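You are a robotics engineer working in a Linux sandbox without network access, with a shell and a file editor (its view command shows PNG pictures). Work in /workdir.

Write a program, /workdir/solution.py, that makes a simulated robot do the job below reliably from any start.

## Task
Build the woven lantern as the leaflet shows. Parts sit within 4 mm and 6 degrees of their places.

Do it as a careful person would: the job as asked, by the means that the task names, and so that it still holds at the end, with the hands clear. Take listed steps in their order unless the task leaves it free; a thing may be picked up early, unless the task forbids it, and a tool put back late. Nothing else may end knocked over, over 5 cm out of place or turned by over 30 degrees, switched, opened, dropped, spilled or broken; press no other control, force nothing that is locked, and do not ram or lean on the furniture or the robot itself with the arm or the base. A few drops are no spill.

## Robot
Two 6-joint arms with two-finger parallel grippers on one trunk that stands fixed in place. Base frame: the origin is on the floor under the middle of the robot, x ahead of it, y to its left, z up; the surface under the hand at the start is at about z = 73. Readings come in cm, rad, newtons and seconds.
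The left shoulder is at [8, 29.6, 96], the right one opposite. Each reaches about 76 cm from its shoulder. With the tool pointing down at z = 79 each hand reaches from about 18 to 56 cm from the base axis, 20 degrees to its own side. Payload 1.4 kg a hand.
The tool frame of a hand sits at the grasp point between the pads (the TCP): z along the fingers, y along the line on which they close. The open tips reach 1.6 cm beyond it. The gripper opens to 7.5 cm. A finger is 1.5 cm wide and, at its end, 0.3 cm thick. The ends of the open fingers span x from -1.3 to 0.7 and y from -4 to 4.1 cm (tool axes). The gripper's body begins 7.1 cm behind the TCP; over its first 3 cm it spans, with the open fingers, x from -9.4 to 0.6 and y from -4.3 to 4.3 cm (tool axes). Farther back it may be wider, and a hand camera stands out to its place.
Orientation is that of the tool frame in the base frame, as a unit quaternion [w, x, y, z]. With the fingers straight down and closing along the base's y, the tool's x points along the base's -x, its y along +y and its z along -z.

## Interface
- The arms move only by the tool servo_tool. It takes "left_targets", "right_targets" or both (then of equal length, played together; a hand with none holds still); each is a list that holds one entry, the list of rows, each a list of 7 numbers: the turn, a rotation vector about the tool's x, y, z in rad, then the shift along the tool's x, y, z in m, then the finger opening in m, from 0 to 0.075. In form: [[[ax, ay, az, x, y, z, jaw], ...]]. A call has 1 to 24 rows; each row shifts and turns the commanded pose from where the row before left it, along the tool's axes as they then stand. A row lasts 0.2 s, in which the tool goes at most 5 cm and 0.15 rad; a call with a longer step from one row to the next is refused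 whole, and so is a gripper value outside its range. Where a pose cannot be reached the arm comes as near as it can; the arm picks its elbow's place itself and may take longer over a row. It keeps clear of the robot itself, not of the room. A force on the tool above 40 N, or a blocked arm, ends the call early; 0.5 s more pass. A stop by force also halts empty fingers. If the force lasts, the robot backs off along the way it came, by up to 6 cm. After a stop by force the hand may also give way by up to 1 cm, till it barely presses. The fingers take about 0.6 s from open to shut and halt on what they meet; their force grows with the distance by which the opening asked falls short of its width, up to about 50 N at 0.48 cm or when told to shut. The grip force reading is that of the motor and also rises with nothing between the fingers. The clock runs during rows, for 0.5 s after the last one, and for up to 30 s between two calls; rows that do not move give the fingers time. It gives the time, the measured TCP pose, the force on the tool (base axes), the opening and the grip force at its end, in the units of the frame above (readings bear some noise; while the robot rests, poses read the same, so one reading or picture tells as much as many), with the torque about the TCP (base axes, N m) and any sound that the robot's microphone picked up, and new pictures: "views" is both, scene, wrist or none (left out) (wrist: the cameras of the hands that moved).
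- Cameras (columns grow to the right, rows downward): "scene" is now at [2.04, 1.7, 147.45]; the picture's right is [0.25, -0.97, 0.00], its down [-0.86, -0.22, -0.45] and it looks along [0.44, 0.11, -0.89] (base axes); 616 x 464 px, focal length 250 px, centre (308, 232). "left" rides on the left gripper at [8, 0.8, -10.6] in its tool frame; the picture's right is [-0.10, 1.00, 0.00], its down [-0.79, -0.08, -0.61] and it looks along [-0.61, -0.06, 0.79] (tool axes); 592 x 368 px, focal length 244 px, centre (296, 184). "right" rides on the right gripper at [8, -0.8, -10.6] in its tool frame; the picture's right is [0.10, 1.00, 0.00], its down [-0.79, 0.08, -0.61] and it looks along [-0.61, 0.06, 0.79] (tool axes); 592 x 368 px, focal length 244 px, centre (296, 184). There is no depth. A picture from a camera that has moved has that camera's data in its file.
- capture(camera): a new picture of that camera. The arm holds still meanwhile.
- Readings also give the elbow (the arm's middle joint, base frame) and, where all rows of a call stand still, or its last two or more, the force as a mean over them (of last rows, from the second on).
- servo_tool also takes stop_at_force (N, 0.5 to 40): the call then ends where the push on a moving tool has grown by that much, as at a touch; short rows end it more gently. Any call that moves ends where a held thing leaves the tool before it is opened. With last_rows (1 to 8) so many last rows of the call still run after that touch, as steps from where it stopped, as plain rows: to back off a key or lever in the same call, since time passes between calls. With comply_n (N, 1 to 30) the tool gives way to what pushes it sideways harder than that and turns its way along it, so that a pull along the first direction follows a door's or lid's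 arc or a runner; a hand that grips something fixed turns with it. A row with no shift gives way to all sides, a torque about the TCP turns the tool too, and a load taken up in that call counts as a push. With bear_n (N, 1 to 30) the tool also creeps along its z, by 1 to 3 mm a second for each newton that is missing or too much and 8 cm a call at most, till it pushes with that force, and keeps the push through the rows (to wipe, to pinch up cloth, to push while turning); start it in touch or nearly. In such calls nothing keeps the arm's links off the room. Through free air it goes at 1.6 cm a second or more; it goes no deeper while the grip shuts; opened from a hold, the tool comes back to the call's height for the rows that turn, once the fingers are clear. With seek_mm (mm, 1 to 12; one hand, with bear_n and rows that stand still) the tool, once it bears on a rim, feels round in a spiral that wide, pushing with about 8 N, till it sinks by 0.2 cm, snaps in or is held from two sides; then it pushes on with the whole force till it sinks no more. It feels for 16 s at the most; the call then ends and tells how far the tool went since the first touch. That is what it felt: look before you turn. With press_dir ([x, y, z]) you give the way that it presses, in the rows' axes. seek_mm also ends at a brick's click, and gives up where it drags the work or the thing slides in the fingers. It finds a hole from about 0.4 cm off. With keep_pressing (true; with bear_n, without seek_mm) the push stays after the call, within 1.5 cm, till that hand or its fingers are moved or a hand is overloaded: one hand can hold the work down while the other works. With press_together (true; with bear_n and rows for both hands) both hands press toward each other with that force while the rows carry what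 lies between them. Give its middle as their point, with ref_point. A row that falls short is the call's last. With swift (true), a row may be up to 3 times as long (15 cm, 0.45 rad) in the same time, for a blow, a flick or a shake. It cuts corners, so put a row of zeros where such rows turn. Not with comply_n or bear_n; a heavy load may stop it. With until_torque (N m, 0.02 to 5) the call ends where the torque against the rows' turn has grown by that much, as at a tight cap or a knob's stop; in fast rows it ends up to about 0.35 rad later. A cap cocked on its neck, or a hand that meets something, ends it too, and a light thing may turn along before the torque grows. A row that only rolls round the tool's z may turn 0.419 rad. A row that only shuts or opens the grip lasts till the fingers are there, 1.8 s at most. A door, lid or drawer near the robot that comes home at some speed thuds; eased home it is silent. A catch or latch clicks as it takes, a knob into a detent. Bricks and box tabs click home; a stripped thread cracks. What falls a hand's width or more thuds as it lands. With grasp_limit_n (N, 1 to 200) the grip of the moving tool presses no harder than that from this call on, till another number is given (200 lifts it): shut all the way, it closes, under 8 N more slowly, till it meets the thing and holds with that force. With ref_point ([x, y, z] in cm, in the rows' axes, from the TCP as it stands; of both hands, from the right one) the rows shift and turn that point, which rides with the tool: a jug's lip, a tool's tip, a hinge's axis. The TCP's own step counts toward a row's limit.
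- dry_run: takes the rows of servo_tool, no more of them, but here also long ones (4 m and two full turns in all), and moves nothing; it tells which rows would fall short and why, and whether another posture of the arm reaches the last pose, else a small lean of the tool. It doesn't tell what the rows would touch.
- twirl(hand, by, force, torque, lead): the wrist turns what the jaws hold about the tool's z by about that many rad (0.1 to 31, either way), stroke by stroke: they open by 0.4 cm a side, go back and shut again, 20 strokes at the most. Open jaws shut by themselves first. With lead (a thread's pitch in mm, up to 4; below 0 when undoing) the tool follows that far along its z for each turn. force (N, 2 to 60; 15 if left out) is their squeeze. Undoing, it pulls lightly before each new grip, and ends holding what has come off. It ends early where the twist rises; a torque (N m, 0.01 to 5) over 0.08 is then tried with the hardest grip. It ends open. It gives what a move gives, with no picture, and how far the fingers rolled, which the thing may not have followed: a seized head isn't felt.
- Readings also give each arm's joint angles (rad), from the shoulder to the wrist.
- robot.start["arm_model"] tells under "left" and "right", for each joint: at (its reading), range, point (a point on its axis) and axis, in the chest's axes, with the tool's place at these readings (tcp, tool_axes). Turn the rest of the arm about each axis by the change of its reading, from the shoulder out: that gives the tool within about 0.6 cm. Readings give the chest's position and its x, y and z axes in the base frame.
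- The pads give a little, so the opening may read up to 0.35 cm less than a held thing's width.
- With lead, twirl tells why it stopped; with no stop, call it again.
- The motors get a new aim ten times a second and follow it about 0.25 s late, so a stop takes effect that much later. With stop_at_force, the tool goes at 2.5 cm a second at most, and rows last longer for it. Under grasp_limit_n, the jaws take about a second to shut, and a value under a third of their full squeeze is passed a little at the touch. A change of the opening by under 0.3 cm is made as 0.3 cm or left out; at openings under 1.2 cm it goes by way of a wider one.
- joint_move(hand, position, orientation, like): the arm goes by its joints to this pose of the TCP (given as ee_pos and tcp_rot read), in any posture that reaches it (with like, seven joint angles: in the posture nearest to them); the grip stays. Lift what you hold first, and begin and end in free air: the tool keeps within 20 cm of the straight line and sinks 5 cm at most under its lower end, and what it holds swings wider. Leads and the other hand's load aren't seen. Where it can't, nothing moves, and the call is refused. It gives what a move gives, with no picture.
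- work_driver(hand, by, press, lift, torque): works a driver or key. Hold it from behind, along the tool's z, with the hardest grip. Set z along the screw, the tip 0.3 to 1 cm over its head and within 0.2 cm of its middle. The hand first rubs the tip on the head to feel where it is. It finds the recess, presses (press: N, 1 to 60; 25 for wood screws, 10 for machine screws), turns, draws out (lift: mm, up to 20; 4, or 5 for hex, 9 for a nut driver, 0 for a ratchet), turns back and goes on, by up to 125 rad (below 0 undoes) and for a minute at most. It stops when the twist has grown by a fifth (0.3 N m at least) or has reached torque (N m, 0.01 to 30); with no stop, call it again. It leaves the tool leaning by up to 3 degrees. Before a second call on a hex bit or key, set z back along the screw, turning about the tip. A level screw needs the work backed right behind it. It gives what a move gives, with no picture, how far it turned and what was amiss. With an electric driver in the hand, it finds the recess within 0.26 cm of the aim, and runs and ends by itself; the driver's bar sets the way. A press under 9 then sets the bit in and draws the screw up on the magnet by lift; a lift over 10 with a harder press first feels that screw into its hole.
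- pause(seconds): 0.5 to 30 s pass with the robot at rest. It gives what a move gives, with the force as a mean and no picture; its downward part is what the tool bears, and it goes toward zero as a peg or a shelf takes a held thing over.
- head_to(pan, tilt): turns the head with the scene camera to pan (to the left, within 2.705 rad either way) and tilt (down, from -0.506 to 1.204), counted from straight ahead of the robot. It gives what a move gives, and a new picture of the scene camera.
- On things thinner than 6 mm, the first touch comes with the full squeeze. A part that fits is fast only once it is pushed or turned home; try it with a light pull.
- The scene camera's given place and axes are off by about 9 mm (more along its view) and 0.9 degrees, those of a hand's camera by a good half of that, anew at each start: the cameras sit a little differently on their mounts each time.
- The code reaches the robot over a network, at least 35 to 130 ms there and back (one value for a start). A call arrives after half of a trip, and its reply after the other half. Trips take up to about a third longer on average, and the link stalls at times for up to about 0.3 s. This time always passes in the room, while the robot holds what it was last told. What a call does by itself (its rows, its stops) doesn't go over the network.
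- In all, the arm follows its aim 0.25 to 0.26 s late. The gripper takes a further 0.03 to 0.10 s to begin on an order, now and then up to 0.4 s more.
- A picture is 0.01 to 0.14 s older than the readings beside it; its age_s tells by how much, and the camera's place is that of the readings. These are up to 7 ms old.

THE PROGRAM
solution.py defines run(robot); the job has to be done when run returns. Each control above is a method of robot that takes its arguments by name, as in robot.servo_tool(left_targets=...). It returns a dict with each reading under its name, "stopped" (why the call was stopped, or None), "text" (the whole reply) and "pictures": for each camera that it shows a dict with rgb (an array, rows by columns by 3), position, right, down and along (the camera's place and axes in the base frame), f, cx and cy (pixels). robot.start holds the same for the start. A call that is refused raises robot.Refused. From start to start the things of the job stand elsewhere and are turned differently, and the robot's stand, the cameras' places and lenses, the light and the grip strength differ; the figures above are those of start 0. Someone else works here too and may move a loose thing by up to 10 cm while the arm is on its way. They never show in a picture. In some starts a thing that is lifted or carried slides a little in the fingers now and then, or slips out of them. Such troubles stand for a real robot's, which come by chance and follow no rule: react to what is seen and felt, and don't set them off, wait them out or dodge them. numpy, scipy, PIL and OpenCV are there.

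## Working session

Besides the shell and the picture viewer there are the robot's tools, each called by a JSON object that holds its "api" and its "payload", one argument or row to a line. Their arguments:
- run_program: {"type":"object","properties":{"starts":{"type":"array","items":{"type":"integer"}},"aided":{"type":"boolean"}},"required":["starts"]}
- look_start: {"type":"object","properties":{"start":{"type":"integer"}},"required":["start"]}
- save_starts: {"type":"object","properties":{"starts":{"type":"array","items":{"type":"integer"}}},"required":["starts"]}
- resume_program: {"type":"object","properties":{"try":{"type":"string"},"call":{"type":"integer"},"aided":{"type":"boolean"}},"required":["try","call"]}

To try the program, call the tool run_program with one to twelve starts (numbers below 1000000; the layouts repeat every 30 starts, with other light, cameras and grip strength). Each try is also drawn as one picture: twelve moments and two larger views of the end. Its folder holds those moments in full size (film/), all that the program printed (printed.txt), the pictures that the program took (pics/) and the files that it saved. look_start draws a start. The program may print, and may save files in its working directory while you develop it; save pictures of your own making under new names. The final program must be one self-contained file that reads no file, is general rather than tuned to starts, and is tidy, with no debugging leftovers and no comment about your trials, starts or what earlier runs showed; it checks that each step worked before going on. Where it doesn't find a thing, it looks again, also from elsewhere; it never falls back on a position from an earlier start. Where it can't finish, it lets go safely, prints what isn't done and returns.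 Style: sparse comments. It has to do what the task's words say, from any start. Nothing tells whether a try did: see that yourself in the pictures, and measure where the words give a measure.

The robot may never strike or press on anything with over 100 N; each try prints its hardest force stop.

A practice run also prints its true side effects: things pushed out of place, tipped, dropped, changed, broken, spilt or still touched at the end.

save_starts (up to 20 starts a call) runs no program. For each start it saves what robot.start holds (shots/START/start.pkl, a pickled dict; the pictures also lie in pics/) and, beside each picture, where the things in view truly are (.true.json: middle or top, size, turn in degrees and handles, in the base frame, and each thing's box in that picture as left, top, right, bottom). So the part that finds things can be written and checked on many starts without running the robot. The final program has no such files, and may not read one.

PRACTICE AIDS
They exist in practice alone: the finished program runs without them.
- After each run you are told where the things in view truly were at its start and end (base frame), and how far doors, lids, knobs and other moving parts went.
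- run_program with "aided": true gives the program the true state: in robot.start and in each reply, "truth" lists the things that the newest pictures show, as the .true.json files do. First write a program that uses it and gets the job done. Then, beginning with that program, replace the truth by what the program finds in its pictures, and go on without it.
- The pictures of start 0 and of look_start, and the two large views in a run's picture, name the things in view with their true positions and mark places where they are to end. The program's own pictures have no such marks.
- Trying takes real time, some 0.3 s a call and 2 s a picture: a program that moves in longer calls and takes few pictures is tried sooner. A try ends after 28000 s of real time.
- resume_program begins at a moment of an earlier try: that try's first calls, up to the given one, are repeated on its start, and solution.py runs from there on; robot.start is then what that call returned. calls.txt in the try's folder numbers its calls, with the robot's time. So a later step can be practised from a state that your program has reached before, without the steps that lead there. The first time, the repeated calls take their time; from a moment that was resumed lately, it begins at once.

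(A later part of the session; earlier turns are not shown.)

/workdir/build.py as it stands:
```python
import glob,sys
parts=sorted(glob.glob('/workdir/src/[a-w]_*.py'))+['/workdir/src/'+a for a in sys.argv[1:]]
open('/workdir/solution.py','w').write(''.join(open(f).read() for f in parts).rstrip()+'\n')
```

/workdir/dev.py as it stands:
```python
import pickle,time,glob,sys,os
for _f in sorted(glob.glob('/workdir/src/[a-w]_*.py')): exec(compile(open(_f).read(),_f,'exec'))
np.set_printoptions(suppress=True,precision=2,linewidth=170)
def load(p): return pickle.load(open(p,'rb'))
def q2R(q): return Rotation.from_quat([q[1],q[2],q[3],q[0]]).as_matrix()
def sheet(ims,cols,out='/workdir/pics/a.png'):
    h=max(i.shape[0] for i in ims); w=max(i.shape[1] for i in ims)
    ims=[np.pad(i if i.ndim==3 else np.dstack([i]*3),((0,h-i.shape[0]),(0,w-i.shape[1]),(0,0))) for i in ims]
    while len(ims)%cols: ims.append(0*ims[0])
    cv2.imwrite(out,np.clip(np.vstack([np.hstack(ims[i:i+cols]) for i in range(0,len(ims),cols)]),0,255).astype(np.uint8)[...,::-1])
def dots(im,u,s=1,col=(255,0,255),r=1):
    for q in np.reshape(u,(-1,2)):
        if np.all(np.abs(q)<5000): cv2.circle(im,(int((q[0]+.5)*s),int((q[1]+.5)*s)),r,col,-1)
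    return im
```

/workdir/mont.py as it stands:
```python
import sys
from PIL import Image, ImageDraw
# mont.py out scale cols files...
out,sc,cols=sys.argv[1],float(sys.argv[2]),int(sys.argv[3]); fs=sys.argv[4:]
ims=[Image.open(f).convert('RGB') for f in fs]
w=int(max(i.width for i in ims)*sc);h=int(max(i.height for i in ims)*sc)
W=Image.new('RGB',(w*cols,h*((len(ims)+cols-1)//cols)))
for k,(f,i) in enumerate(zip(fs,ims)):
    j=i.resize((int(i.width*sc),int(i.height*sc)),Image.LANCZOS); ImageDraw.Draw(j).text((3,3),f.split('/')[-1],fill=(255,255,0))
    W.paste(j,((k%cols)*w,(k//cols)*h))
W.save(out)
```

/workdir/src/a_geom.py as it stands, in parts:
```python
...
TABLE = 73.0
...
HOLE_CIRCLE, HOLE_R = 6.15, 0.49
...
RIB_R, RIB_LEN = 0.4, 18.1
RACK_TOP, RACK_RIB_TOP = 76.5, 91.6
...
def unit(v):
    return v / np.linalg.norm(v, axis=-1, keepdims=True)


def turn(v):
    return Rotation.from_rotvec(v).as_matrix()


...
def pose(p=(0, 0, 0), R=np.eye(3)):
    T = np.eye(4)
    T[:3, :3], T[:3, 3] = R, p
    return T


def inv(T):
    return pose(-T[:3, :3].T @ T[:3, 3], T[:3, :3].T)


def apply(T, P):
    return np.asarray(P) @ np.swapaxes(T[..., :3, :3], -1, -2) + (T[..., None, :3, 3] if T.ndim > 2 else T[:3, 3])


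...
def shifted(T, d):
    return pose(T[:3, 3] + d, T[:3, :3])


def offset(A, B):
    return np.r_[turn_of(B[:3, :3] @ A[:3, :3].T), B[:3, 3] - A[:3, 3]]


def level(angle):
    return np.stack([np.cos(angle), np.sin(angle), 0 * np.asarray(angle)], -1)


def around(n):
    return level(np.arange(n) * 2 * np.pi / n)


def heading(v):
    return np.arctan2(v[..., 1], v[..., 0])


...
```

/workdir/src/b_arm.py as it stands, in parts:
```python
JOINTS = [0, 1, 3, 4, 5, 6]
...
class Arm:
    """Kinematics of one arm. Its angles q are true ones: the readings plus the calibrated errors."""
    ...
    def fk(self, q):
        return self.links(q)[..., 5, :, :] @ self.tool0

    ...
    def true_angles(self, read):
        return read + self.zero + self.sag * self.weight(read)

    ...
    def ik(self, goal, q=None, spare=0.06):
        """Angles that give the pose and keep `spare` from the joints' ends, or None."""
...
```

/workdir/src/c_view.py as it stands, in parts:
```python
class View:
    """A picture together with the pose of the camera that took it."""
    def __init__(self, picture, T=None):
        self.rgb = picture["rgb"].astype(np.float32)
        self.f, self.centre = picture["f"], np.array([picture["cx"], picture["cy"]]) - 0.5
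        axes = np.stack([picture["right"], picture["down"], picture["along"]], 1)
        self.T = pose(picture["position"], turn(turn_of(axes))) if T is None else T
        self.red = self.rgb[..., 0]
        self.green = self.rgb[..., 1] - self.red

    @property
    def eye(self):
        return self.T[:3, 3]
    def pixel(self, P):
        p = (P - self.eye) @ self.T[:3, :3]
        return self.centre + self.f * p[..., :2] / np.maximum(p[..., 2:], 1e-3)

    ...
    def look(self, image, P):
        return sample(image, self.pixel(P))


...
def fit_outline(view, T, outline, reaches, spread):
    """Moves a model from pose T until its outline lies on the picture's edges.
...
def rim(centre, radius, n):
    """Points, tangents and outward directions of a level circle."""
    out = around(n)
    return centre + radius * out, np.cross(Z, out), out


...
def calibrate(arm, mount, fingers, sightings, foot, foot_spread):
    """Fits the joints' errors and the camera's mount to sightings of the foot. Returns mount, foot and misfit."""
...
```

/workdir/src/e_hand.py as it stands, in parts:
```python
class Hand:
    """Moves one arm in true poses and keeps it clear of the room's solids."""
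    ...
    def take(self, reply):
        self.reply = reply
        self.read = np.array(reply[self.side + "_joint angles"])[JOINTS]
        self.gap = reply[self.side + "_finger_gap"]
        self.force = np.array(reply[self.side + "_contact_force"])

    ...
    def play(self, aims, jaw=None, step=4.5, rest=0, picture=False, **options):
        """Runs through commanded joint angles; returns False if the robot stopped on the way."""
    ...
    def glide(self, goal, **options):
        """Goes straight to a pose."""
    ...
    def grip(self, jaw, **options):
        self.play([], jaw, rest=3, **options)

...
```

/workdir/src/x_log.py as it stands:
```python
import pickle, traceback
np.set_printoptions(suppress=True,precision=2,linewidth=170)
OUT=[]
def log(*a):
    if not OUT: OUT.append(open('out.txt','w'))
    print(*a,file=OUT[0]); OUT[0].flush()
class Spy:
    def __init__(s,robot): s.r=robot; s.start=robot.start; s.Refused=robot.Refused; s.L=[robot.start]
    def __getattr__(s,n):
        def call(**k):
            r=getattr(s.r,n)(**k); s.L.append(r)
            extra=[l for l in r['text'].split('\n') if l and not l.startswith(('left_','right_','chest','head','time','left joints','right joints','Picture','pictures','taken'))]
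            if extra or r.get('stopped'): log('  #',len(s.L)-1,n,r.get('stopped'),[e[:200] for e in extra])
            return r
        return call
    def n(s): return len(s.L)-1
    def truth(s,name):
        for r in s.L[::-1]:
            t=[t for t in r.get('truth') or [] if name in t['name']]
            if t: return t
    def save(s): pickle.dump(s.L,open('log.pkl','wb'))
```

{"api": "run_program", "payload": {
  "starts": [5],
  "aided": true
}}

```text
start 5: the program ran to its end; ended at 37 s after 26 calls; force stops 0; side effects: lantern rib1 is still touched; picture: runs/010_start5/film.png
truly, at the start (base frame, cm): drilled lantern foot middle [44.7, 18.8, 74.5], turned 51.0 degrees; battery candle middle [20.3, 8.4, 76.3], turned 43.0 degrees; cane rib middle [40.5, 3.3, 82.5], turned 90.0 degrees; cane rib middle [40.5, -0.9, 82.5], turned 90.0 degrees; cane rib middle [40.5, -5.1, 82.5], turned 90.0 degrees; cane rib middle [40.5, -9.3, 82.5], turned 90.0 degrees; cane rib middle [45.5, 3.3, 82.5], turned 90.0 degrees; cane rib middle [45.5, -0.9, 82.5], turned 90.0 degrees; cane rib middle [45.5, -5.1, 82.5], turned 90.0 degrees; cane rib middle [45.5, -9.3, 82.5], turned 90.0 degrees; black lantern band middle [27.2, 52.1, 74.5], turned 11.0 degrees; wide openwork band middle [46.7, 41.4, 74.5], turned 156.0 degrees; striped lantern band middle [31.4, -18.1, 74.5], turned 89.0 degrees; narrow openwork band middle [44.4, 61.2, 74.5], turned -83.0 degrees; red lantern band middle [23.7, 35.2, 74.5], turned -170.0 degrees; black lantern crown middle [26.7, -4.0, 74.3], turned 88.0 degrees
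truly, at the end (base frame, cm): drilled lantern foot middle [44.7, 18.8, 74.5], turned 51.0 degrees; battery candle middle [20.3, 8.4, 76.3], turned 43.0 degrees; cane rib middle [49.1, 19.2, 84.6], turned 111.0 degrees; cane rib middle [40.5, -0.9, 82.5], turned 90.0 degrees; cane rib middle [40.5, -5.1, 82.5], turned 90.0 degrees; cane rib middle [40.5, -9.3, 82.5], turned 90.0 degrees; cane rib middle [45.5, 3.3, 82.5], turned 90.0 degrees; cane rib middle [45.5, -0.9, 82.5], turned 90.0 degrees; cane rib middle [45.5, -5.1, 82.5], turned 90.0 degrees; cane rib middle [45.5, -9.3, 82.5], turned 90.0 degrees; black lantern band middle [27.2, 52.1, 74.5], turned 11.0 degrees; wide openwork band middle [46.7, 41.4, 74.5], turned 156.0 degrees; striped lantern band middle [31.4, -18.1, 74.5], turned 89.0 degrees; red lantern band middle [23.7, 35.2, 74.5], turned -170.0 degrees; black lantern crown middle [26.7, -4.0, 74.3], turned 88.0 degrees; leaflet middle [69.3, 30.1, 86.3], turned -96.0 degrees
```

```bash
cd /workdir; tail -n +6 runs/010_start5/out.txt;  python3 mont.py pics/a.png 1.25 2 $(ls runs/010_start5/pics/*_left.png | tail -4)
```

```text
zero [-0.02  0.05 -0.07 -3.32 -0.81 -2.19] [ 0.    0.   -0.    0.2   0.12  0.  ] 0.3295687381143476
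7 high
8 pre
settle 5 [-0.09  0.01  0.03] [ 0.03  0.03 -0.06]
15 at
16 gap 0.66 59.7 [-0.3 -0.4  0.5]
17 gap 0.66 [-0.4  0.4 -1.8]
up [-0.17 -0.02  0.98] [0.99 0.1  0.  ]
18 over
settle 5 [0.04 0.07 0.11] [ 0.08  0.01 -0.01]
26 near
```

View /workdir/pics/a.png

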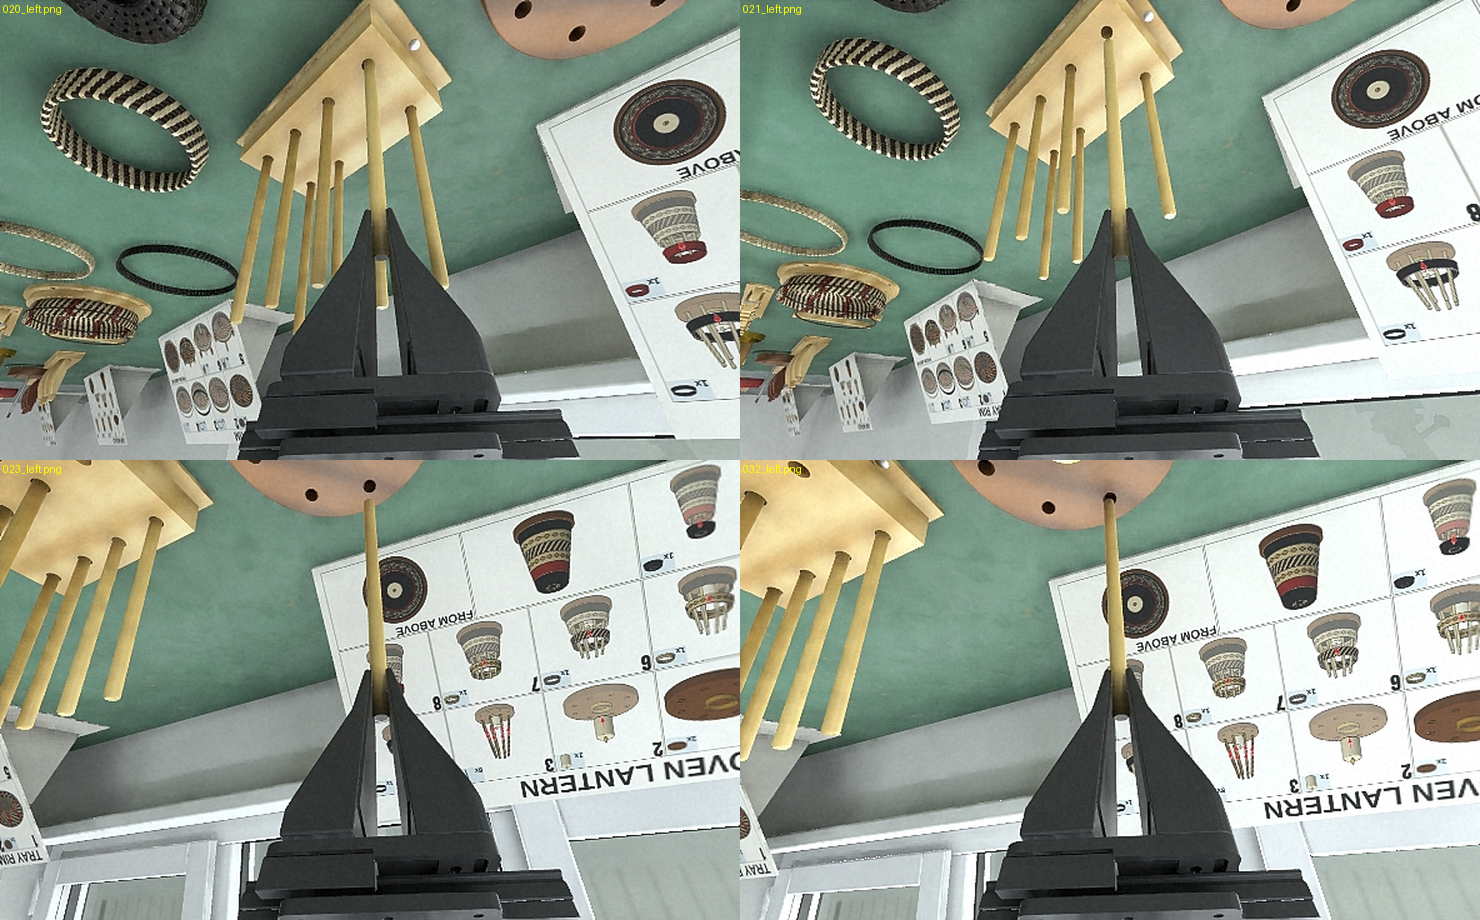

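```bash
cd /workdir; tail -3 runs/010_start5/calls.txt | cut -c1-150; cat > t4.py <<'EOF'
from dev import *
L=load('runs/010_start5/log.pkl'); o=[]
for k in (17,18,26):
    im=L[k]['pictures']['left']['rgb']; o+= [cv2.resize(im[0:70,265:335],None,fx=6,fy=6,interpolation=cv2.INTER_CUBIC)]
for k in (17,18,26):
    im=L[k]['pictures']['left']['rgb']; o+= [cv2.resize(im[155:225,270:340],None,fx=6,fy=6,interpolation=cv2.INTER_CUBIC)]
sheet(o,3)
EOF
python3 t4.py
cat > src/y_e3.py <<'EOF'
def run(robot):
    robot=Spy(robot)
    try: main(robot)
    except Exception: log(traceback.format_exc())
    robot.save()
def settle(h,goal,point=np.zeros(3),tol=0.1,tries=6):
    for k in range(tries):
        err=apply(goal,point)-apply(h.T,point)
        if np.linalg.norm(err)<tol: break
        q=h.arm.ik(pose(apply(goal,point)-goal[:3,:3]@point,goal[:3,:3]),h.q,0)
        h.play([h.aim+0.8*(q-h.q)])
    log('settle',k,apply(goal,point)-apply(h.T,point),np.degrees(offset(h.T,goal)[:3]))
def main(robot):
    st=pickle.load(open('/workdir/runs/010_start5/log.pkl','rb')); now=robot.start; robot.start=st[0]
    solids={'table':lambda P:P[...,2]-TABLE}
    L,R=Hand(robot,'left',solids),Hand(robot,'right',solids); L.other,R.other=R,L
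    L.take(st[-2]); L.jaw=0
    L.arm.zero,L.arm.sag,L.arm.shift,L.mount,L.nominal_mount,L.aim,F,held,hole,Rrib,ribs=pickle.load(open('/workdir/runs/010_start5/state.pkl','rb'))
    up=Rrib[:,2]; at=lambda d:pose(hole+(RIB_LEN+d)*up,Rrib)@inv(held); tip=apply(held,-RIB_LEN*Z)
    for d in np.arange(0.4,-2.7,-0.3):
        q=L.arm.ik(at(d),L.q,0); q0=L.arm.ik(at(d+0.3),L.q,0)
        L.play([L.aim+q-q0],picture=d<-2.5 or -0.3<d<0)
        log(robot.n(),round(d,2),(apply(L.T,tip)-hole)@Rrib,L.force,np.degrees(L.aim-L.read),L.gap)
    L.grip(1.4,picture=True); log(L.gap,(apply(L.T,tip)-hole)@Rrib)
    L.glide(shifted(L.T,4*up),step=1.5,picture=True); log(L.gap)
EOF
python3 build.py x_log.py y_e3.py
```

```text
24 35.8 s servo_tool
25 36.6 s servo_tool
26 36.7 s capture
```

View /workdir/pics/a.png

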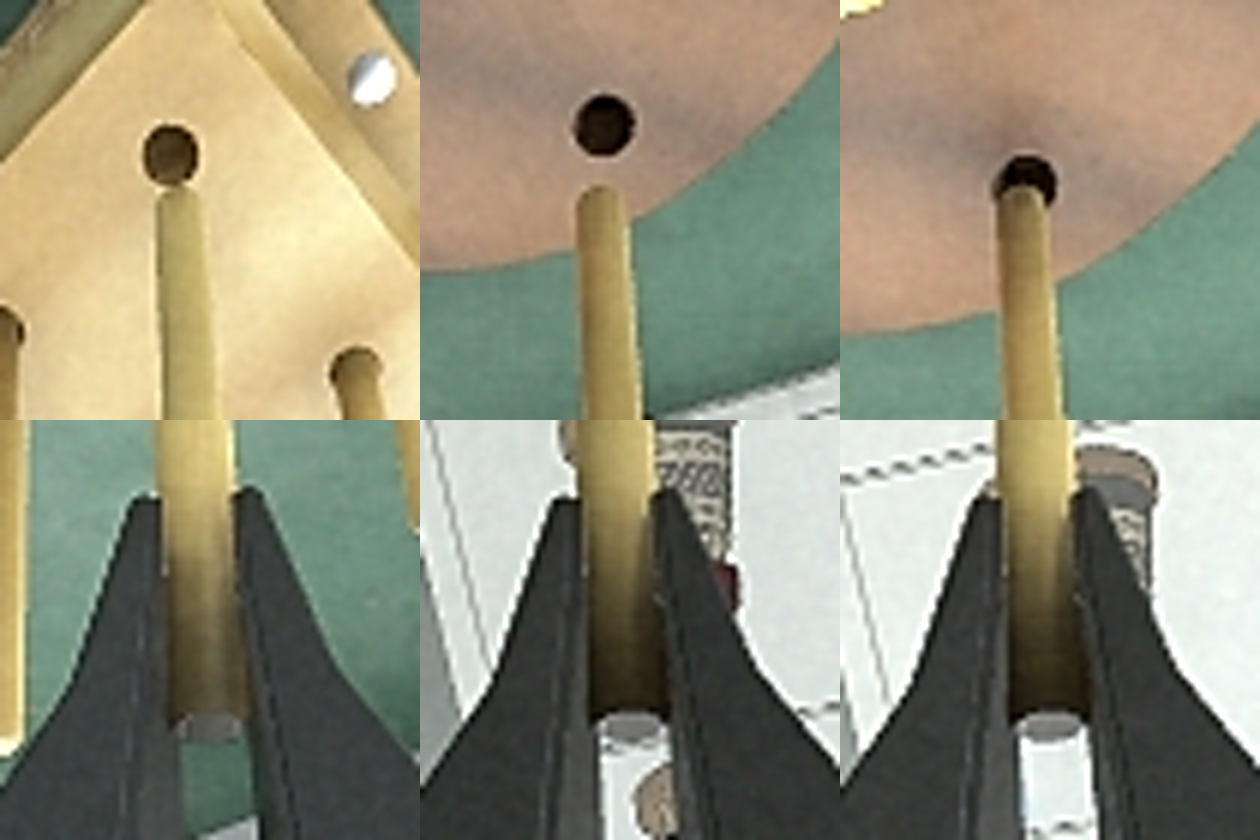

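{"api": "resume_program", "payload": {
  "try": "010_start5",
  "call": 25,
  "aided": true
}}

```text
start 5: the program ran to its end; ended at 48 s after 13 calls; force stops 0; side effects: none; picture: runs/011_start5/film.png
truly, at the start (base frame, cm): drilled lantern foot middle [44.7, 18.8, 74.5], turned 51.0 degrees; battery candle middle [20.3, 8.4, 76.3], turned 43.0 degrees; cane rib middle [40.5, 3.3, 82.5], turned 90.0 degrees; cane rib middle [40.5, -0.9, 82.5], turned 90.0 degrees; cane rib middle [40.5, -5.1, 82.5], turned 90.0 degrees; cane rib middle [40.5, -9.3, 82.5], turned 90.0 degrees; cane rib middle [45.5, 3.3, 82.5], turned 90.0 degrees; cane rib middle [45.5, -0.9, 82.5], turned 90.0 degrees; cane rib middle [45.5, -5.1, 82.5], turned 90.0 degrees; cane rib middle [45.5, -9.3, 82.5], turned 90.0 degrees; black lantern band middle [27.2, 52.1, 74.5], turned 11.0 degrees; wide openwork band middle [46.7, 41.4, 74.5], turned 156.0 degrees; striped lantern band middle [31.4, -18.1, 74.5], turned 89.0 degrees; narrow openwork band middle [44.4, 61.2, 74.5], turned -83.0 degrees; red lantern band middle [23.7, 35.2, 74.5], turned -170.0 degrees; black lantern crown middle [26.7, -4.0, 74.3], turned 88.0 degrees
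truly, at the end (base frame, cm): drilled lantern foot middle [44.7, 18.8, 74.5], turned 51.0 degrees; battery candle middle [20.3, 8.4, 76.3], turned 43.0 degrees; cane rib middle [49.2, 19.3, 82.5], turned 111.0 degrees; cane rib middle [40.5, -0.9, 82.5], turned 90.0 degrees; cane rib middle [40.5, -5.1, 82.5], turned 90.0 degrees; cane rib middle [40.5, -9.3, 82.5], turned 90.0 degrees; cane rib middle [45.5, 3.3, 82.5], turned 90.0 degrees; cane rib middle [45.5, -0.9, 82.5], turned 90.0 degrees; cane rib middle [45.5, -5.1, 82.5], turned 90.0 degrees; cane rib middle [45.5, -9.3, 82.5], turned 90.0 degrees; black lantern band middle [27.2, 52.1, 74.5], turned 11.0 degrees; wide openwork band middle [46.7, 41.4, 74.5], turned 156.0 degrees; striped lantern band middle [31.4, -18.1, 74.5], turned 89.0 degrees; narrow openwork band middle [44.4, 61.2, 74.5], turned -83.0 degrees; red lantern band middle [23.7, 35.2, 74.5], turned -170.0 degrees; black lantern crown middle [26.7, -4.0, 74.3], turned 88.0 degrees
```

```bash
cd /workdir; cat runs/011_start5/out.txt; python3 -c "
from dev import *
L=load('runs/011_start5/log.pkl')
for r in L:
    for t in r.get('truth') or []:
        if 'rib' in t['name'] and t['centre'][1]>10: print(t)
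"
```

```text
1 0.4 [-0.   0.   0.4] [0.5 0.5 0.5] [ 0.11  0.12 -0.43  0.15  0.45 -0.06] 0.66
2 0.1 [ 0.17 -0.1   0.17] [-2.5  0.1 -0.3] [-0.03 -0.17  0.16 -0.1   0.21 -0.08] 0.66
3 -0.2 [ 0.09 -0.06 -0.03] [-0.2 -0.4  0.1] [-0.06 -0.16  0.4  -0.51  0.2  -0.1 ] 0.66
4 -0.5 [ 0.11  0.05 -0.27] [-0.2  0.1  0. ] [ 0.03 -0.09  0.46 -0.7   0.18 -0.01] 0.66
5 -0.8 [ 0.05  0.07 -0.7 ] [0.1 0.6 0.6] [ 0.   -0.25  0.4  -0.6   0.17 -0.04] 0.66
6 -1.1 [ 0.06  0.16 -0.95] [-0.3  0.3  0.5] [ 0.09 -0.11  0.33 -0.67  0.15 -0.06] 0.66
7 -1.4 [ 0.04  0.23 -1.27] [ 0.3 -0.7  1.1] [ 0.06 -0.02  0.13 -0.56  0.03 -0.09] 0.66
8 -1.7 [ 0.13  0.14 -1.55] [ 1.4 -0.3  0.3] [ 0.03 -0.1   0.28 -0.51  0.01 -0.11] 0.66
9 -2.0 [ 0.08  0.09 -1.63] [-1.9 -0.8  4.4] [ 0.01  0.11  0.47 -0.92  0.12 -0.13] 0.66
10 -2.3 [ 0.26  0.02 -1.77] [-2.6 -0.1  8.9] [-0.02  0.28  0.53 -0.87 -0.01 -0.16] 0.66
11 -2.6 [ 0.78 -0.37 -1.8 ] [-3.9 -1.3 15. ] [-0.05  0.58  0.52 -0.18 -0.03 -0.18] 0.66
1.38 [ 0.31 -0.07 -2.48]
1.38
{'name': 'cane rib', 'centre': [49.1, 19.2, 84.6], 'size': [0.8, 0.8, 18.1], 'yaw': 111.0, 'tilt': 10, 'foot_top_z': [75.6, 93.6]}
{'name': 'cane rib', 'centre': [49.2, 19.2, 84.5], 'size': [0.8, 0.8, 18.1], 'yaw': 111.0, 'tilt': 10, 'foot_top_z': [75.5, 93.5]}
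{'name': 'cane rib', 'centre': [49.4, 19.2, 84.3], 'size': [0.8, 0.8, 18.1], 'yaw': 111.0, 'tilt': 10, 'foot_top_z': [75.3, 93.3]}
{'name': 'cane rib', 'centre': [49.4, 19.2, 84.1], 'size': [0.8, 0.8, 18.1], 'yaw': 111.0, 'tilt': 10, 'foot_top_z': [75.1, 93.1]}
{'name': 'cane rib', 'centre': [49.3, 19.2, 83.9], 'size': [0.8, 0.8, 18.1], 'yaw': 111.0, 'tilt': 10, 'foot_top_z': [74.9, 92.9]}
{'name': 'cane rib', 'centre': [49.4, 19.2, 83.4], 'size': [0.8, 0.8, 18.1], 'yaw': 111.0, 'tilt': 10, 'foot_top_z': [74.5, 92.4]}
{'name': 'cane rib', 'centre': [49.4, 19.2, 83.2], 'size': [0.8, 0.8, 18.1], 'yaw': 111.0, 'tilt': 10, 'foot_top_z': [74.2, 92.2]}
{'name': 'cane rib', 'centre': [49.4, 19.3, 82.9], 'size': [0.8, 0.8, 18.1], 'yaw': 111.0, 'tilt': 10, 'foot_top_z': [73.9, 91.9]}
{'name': 'cane rib', 'centre': [49.5, 19.2, 82.6], 'size': [0.8, 0.8, 18.1], 'yaw': 111.0, 'tilt': 10, 'foot_top_z': [73.6, 91.6]}
{'name': 'cane rib', 'centre': [49.5, 19.2, 82.5], 'size': [0.8, 0.8, 18.1], 'yaw': 111.0, 'tilt': 10, 'foot_top_z': [73.6, 91.5]}
{'name': 'cane rib', 'centre': [49.6, 19.2, 82.5], 'size': [0.8, 0.8, 18.1], 'yaw': 111.0, 'tilt': 10, 'foot_top_z': [73.5, 91.5]}
{'name': 'cane rib', 'centre': [49.8, 19.2, 82.6], 'size': [0.8, 0.8, 18.1], 'yaw': 111.0, 'tilt': 9, 'foot_top_z': [73.5, 91.6]}
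{'name': 'cane rib', 'centre': [49.2, 19.2, 82.5], 'size': [0.8, 0.8, 18.1], 'yaw': 111.0, 'tilt': 12, 'foot_top_z': [73.6, 91.4]}
{'name': 'cane rib', 'centre': [49.2, 19.3, 82.5], 'size': [0.8, 0.8, 18.1], 'yaw': 111.0, 'tilt': 12, 'foot_top_z': [73.6, 91.5]}
```

```bash
cd /workdir
cat > src/c_view2.py <<'EOF'
def cane(view):
    return view.rgb[..., 1] - view.rgb[..., 2]


def caneness(view):
    return np.clip((cane(view) / (view.rgb[..., 1] + 15) - view.tint - 0.08) / 0.14, 0, 1)


def rib_score(view, image, tops, tips):
    """How well ribs with these ends match the picture: along their length, at the top and at the tip."""
    down = unit(tips - tops)[..., None, :]
    tops, tips = tops[..., None, :], tips[..., None, :]

    def mean(P):
        values = view.look(image, P)
        return np.nansum(values, -1) / np.maximum(np.isfinite(values).sum(-1), 1)

    body = tops + down * np.linspace(0.5, np.linalg.norm(tips - tops, axis=-1).max() - 0.5, 16)[:, None]
    side = unit(np.cross(down, body - view.eye))
    length = (mean(body - 0.2 * side) + mean(body + 0.2 * side) - mean(body - 0.62 * side) - mean(body + 0.62 * side)) / 2
    steps, face = np.array([0.15, 0.35, 0.6])[:, None], RIB_R * np.cross(side[..., :1, :], down)
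    face *= np.sign(np.sum(face * (view.eye - tops), -1, keepdims=True))
    top = mean(tops + face + steps * down) - mean(tops + face - steps * down)
    face = RIB_R * np.cross(side[..., -1:, :], down)
    face *= np.sign(np.sum(face * (view.eye - tips), -1, keepdims=True))
    tip = mean(tips + face - 2 * steps * down) - mean(tips + face + 2 * steps * down)
    return length, top, tip


def find_rib_top(view, hole):
    """The top of the rib that stands in this hole of the rack, and how sure that is."""
    lean = np.mgrid[-1.4:1.41:0.07, -1.4:1.41:0.07].reshape(2, -1).T
    tops = np.c_[hole[:2] + lean, np.full(len(lean), RACK_RIB_TOP)]
    length, top, _ = rib_score(view, caneness(view), tops, tops + 0.5 * (hole - tops))
    score = length + top
    best = np.argmax(score - 0.15 * np.linalg.norm(lean, axis=1))
    return tops[best], score[best]


def find_held_rib(view, tool, held):
    """The rib's pose in the tool frame (origin at its top, z up along it), and the fit's quality."""
    swing, slide, across = np.mgrid[-0.3:0.3:0.008, -1.6:1.61:0.1, -0.02:0.021:0.008].reshape(3, -1)
    pivot = apply(held, [0, 0, -1])
    up = Rotation.from_rotvec(np.c_[across, swing, 0 * swing]).apply(held[:3, 2])
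    tops = pivot + (1 + slide[:, None]) * up
    length, top, tip = rib_score(view, caneness(view), apply(tool, tops), apply(tool, tops - RIB_LEN * up))
    best = np.argmax(length + top + tip - 0.5 * np.abs(swing) - 0.1 * np.abs(slide))
    guess = pose(tops[best], turn([across[best], swing[best], 0]) @ held[:3, :3])
    image = cane(view)

    def outline(eye, reach):
        face = unit(eye * [1, 1, 0])
        side = np.cross(Z, face)
        axis = -np.linspace(3, RIB_LEN - 0.6, 30)[:, None] * Z
        for s in (-1, 1):
            yield image, 8, axis + s * RIB_R * side, Z + 0 * axis, -s * side + 0 * axis
        out = level(heading(face) + np.linspace(-0.8, 0.8, 7))
        yield image, 8, (RIB_R - 0.03) * out - (RIB_LEN - 0.1) * Z, np.cross(Z, out), Z + 0 * out

    T, _, quality = fit_outline(view, tool @ guess, outline, (3, 2, 2), [0.03] * 3 + [0.04] * 3)
    return inv(tool) @ T, min(quality * 1.5, tip[best] * 1.5, 1)


def find_hole(view, hole):
    image = view.red
    T, _, quality = fit_outline(view, pose(hole), lambda eye, reach: [(image, 20, *rim(np.zeros(3), HOLE_R, 24))],
                                (3, 2, 2), [1e-4] * 3 + [0.3, 0.3, 1e-3])
    return T[:3, 3], quality


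EOF
python3 - <<'EOF'
s=open('/workdir/src/c_view.py').read()
s=s.replace("""        self.green = self.rgb[..., 1] - self.red
""","""        self.green = self.rgb[..., 1] - self.red
        table = self.rgb[self.green > 0.6 * np.percentile(self.green, 95)].mean(0)
        self.tint = (table[1] - table[2]) / (table[1] + 15)
""")
open('/workdir/src/c_view.py','w').write(s)
EOF
cat > t4.py <<'EOF'
from dev import *
L=load('runs/010_start5/log.pkl'); a=Arm(L[0],'left')
a.zero,a.sag,a.shift,mount,nm,aim,F,held,hole,Rrib,ribs=load('runs/010_start5/state.pkl')
def view(k,kq=None):
    T=a.fk(a.true_angles(np.array(L[kq or k]['left_joint angles'])[JOINTS])); return View(L[k]['pictures']['left'],T@mount),T
o=[]
for k in (7,8):
    v,T=view(k); im=cv2.resize(v.rgb,None,fx=1.3,fy=1.3); t0=time.time()
    for r in ribs:
        top,s=find_rib_top(v,np.r_[r[:2],RACK_TOP]); print(k,top-r,round(s,2)); dots(im,v.pixel(top),1.3)
    o+=[im,cv2.resize(255*caneness(v),None,fx=1.3,fy=1.3)]; print(v.tint,time.time()-t0)
for k,kq in((17,17),(18,18),(26,25)):
    v,T=view(k,kq); t0=time.time(); h,ql=find_held_rib(v,T,held); print(k,np.degrees(offset(held,h)[:3]),offset(held,h)[3:],ql,apply(h,-RIB_LEN*Z)-apply(held,-RIB_LEN*Z),apply(T@h,-RIB_LEN*Z/2),time.time()-t0)
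    if k==18: print(find_hole(v,hole),hole); o+=[cv2.resize(255*caneness(v),None,fx=1.3,fy=1.3),cv2.resize(128+cane(v),None,fx=1.3,fy=1.3)]
    print([t['centre'] for t in L[k]['truth'] if 'rib' in t['name']][0],F[:3,3])
sheet(o,2)
EOF
python3 t4.py
```

```text
7 [ 0.07 -0.07  0.  ] 1.7
7 [ 0.07 -0.21  0.  ] 1.44
7 [ 0.07 -0.35  0.  ] 1.83
7 [ 0.14 -0.56  0.  ] 1.79
7 [0.07 0.   0.  ] 1.94
7 [ 0.14 -0.14  0.  ] 1.89
7 [ 0.14 -0.14  0.  ] 1.98
7 [ 0.21 -0.42  0.  ] 1.94
0.11954375 0.1697545051574707
8 [0. 0. 0.] 1.67
8 [ 0.07 -0.35  0.  ] 1.53
8 [ 0.14 -0.7   0.  ] 1.95
8 [ 0.14 -0.77  0.  ] 1.86
8 [ 0.07 -0.07  0.  ] 1.93
8 [ 0.14 -0.28  0.  ] 1.69
8 [-0.14  0.    0.  ] 0.22
8 [-1.26  1.4   0.  ] 1.53
0.1185254 0.1414341926574707
17 [-0.01 -0.45 -0.1 ] [-0.03  0.05  0.01] 0.9558612108230592 [-0.17  0.04  0.06] [40.76  3.36 87.25] 0.2035360336303711
[40.5, 3.3, 87.3] [44.9  18.92 75.  ]
18 [-0.03 -0.65  0.06] [-0.01  0.05 -0.1 ] 1 [-0.21  0.07 -0.03] [48.91 19.35 86.84] 0.1818852424621582
(array([51.23, 19.61, 75.  ]), np.float64(1.0)) [51.02 19.55 75.  ]
[48.6, 19.1, 86.9] [44.9  18.92 75.  ]
26 [-0.06 -0.59  0.08] [-0.01  0.05 -0.1 ] 1 [-0.19  0.08 -0.04] [49.36 19.36 84.61] 0.18991446495056152
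[49.1, 19.2, 84.6] [44.9  18.92 75.  ]
```

View /workdir/pics/a.png

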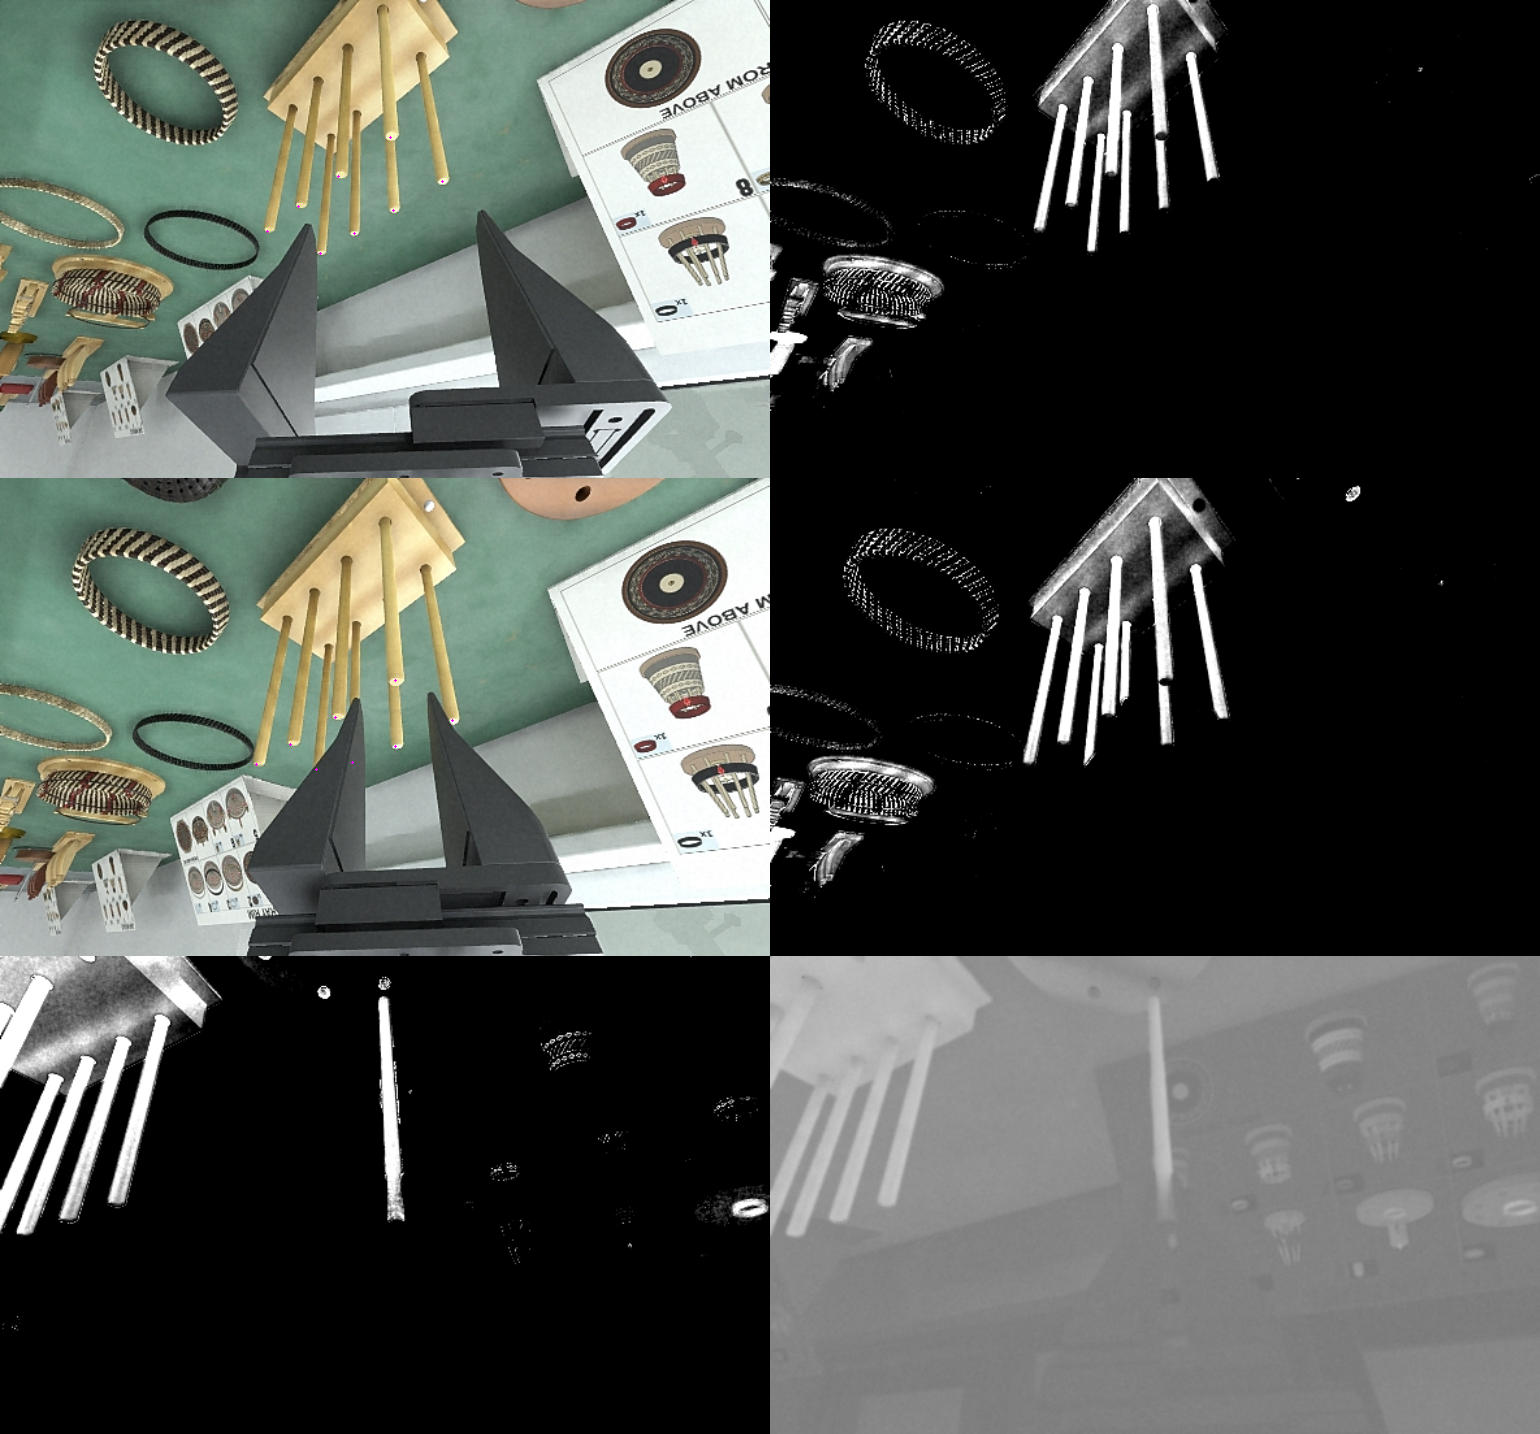

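```bash
cd /workdir; cat > t5.py <<'EOF'
from dev import *
L=load('runs/010_start5/log.pkl'); a=Arm(L[0],'left')
a.zero,a.sag,a.shift,mount,nm,aim,F,held,hole,Rrib,ribs=load('runs/010_start5/state.pkl')
T=a.fk(a.true_angles(np.array(L[8]['left_joint angles'])[JOINTS])); v=View(L[8]['pictures']['left'],T@mount)
s=4; im=cv2.resize(v.rgb,None,fx=s,fy=s,interpolation=cv2.INTER_CUBIC)
for r in ribs:
    top,sc=find_rib_top(v,np.r_[r[:2],RACK_TOP]); dots(im,v.pixel(r+0.4*around(16)),s,(0,0,255)); dots(im,v.pixel(np.r_[r[:2],RACK_TOP]+0.5*around(16)),s,(0,0,255)); dots(im,v.pixel(top),s,r=2)
sheet([im[:240*s,180*s:380*s]],1); print(v.eye,[t['centre'] for t in L[8]['truth'] if 'rib' in t['name']])
EOF
python3 t5.py
```

```text
[ 31.42  10.92 101.29] [[40.5, 3.3, 82.5], [40.5, -0.9, 82.5], [40.5, -5.1, 82.5], [40.5, -9.3, 82.5], [45.5, 3.3, 82.5], [45.5, -0.9, 82.5], [45.5, -5.1, 82.5], [45.5, -9.3, 82.5]]
```

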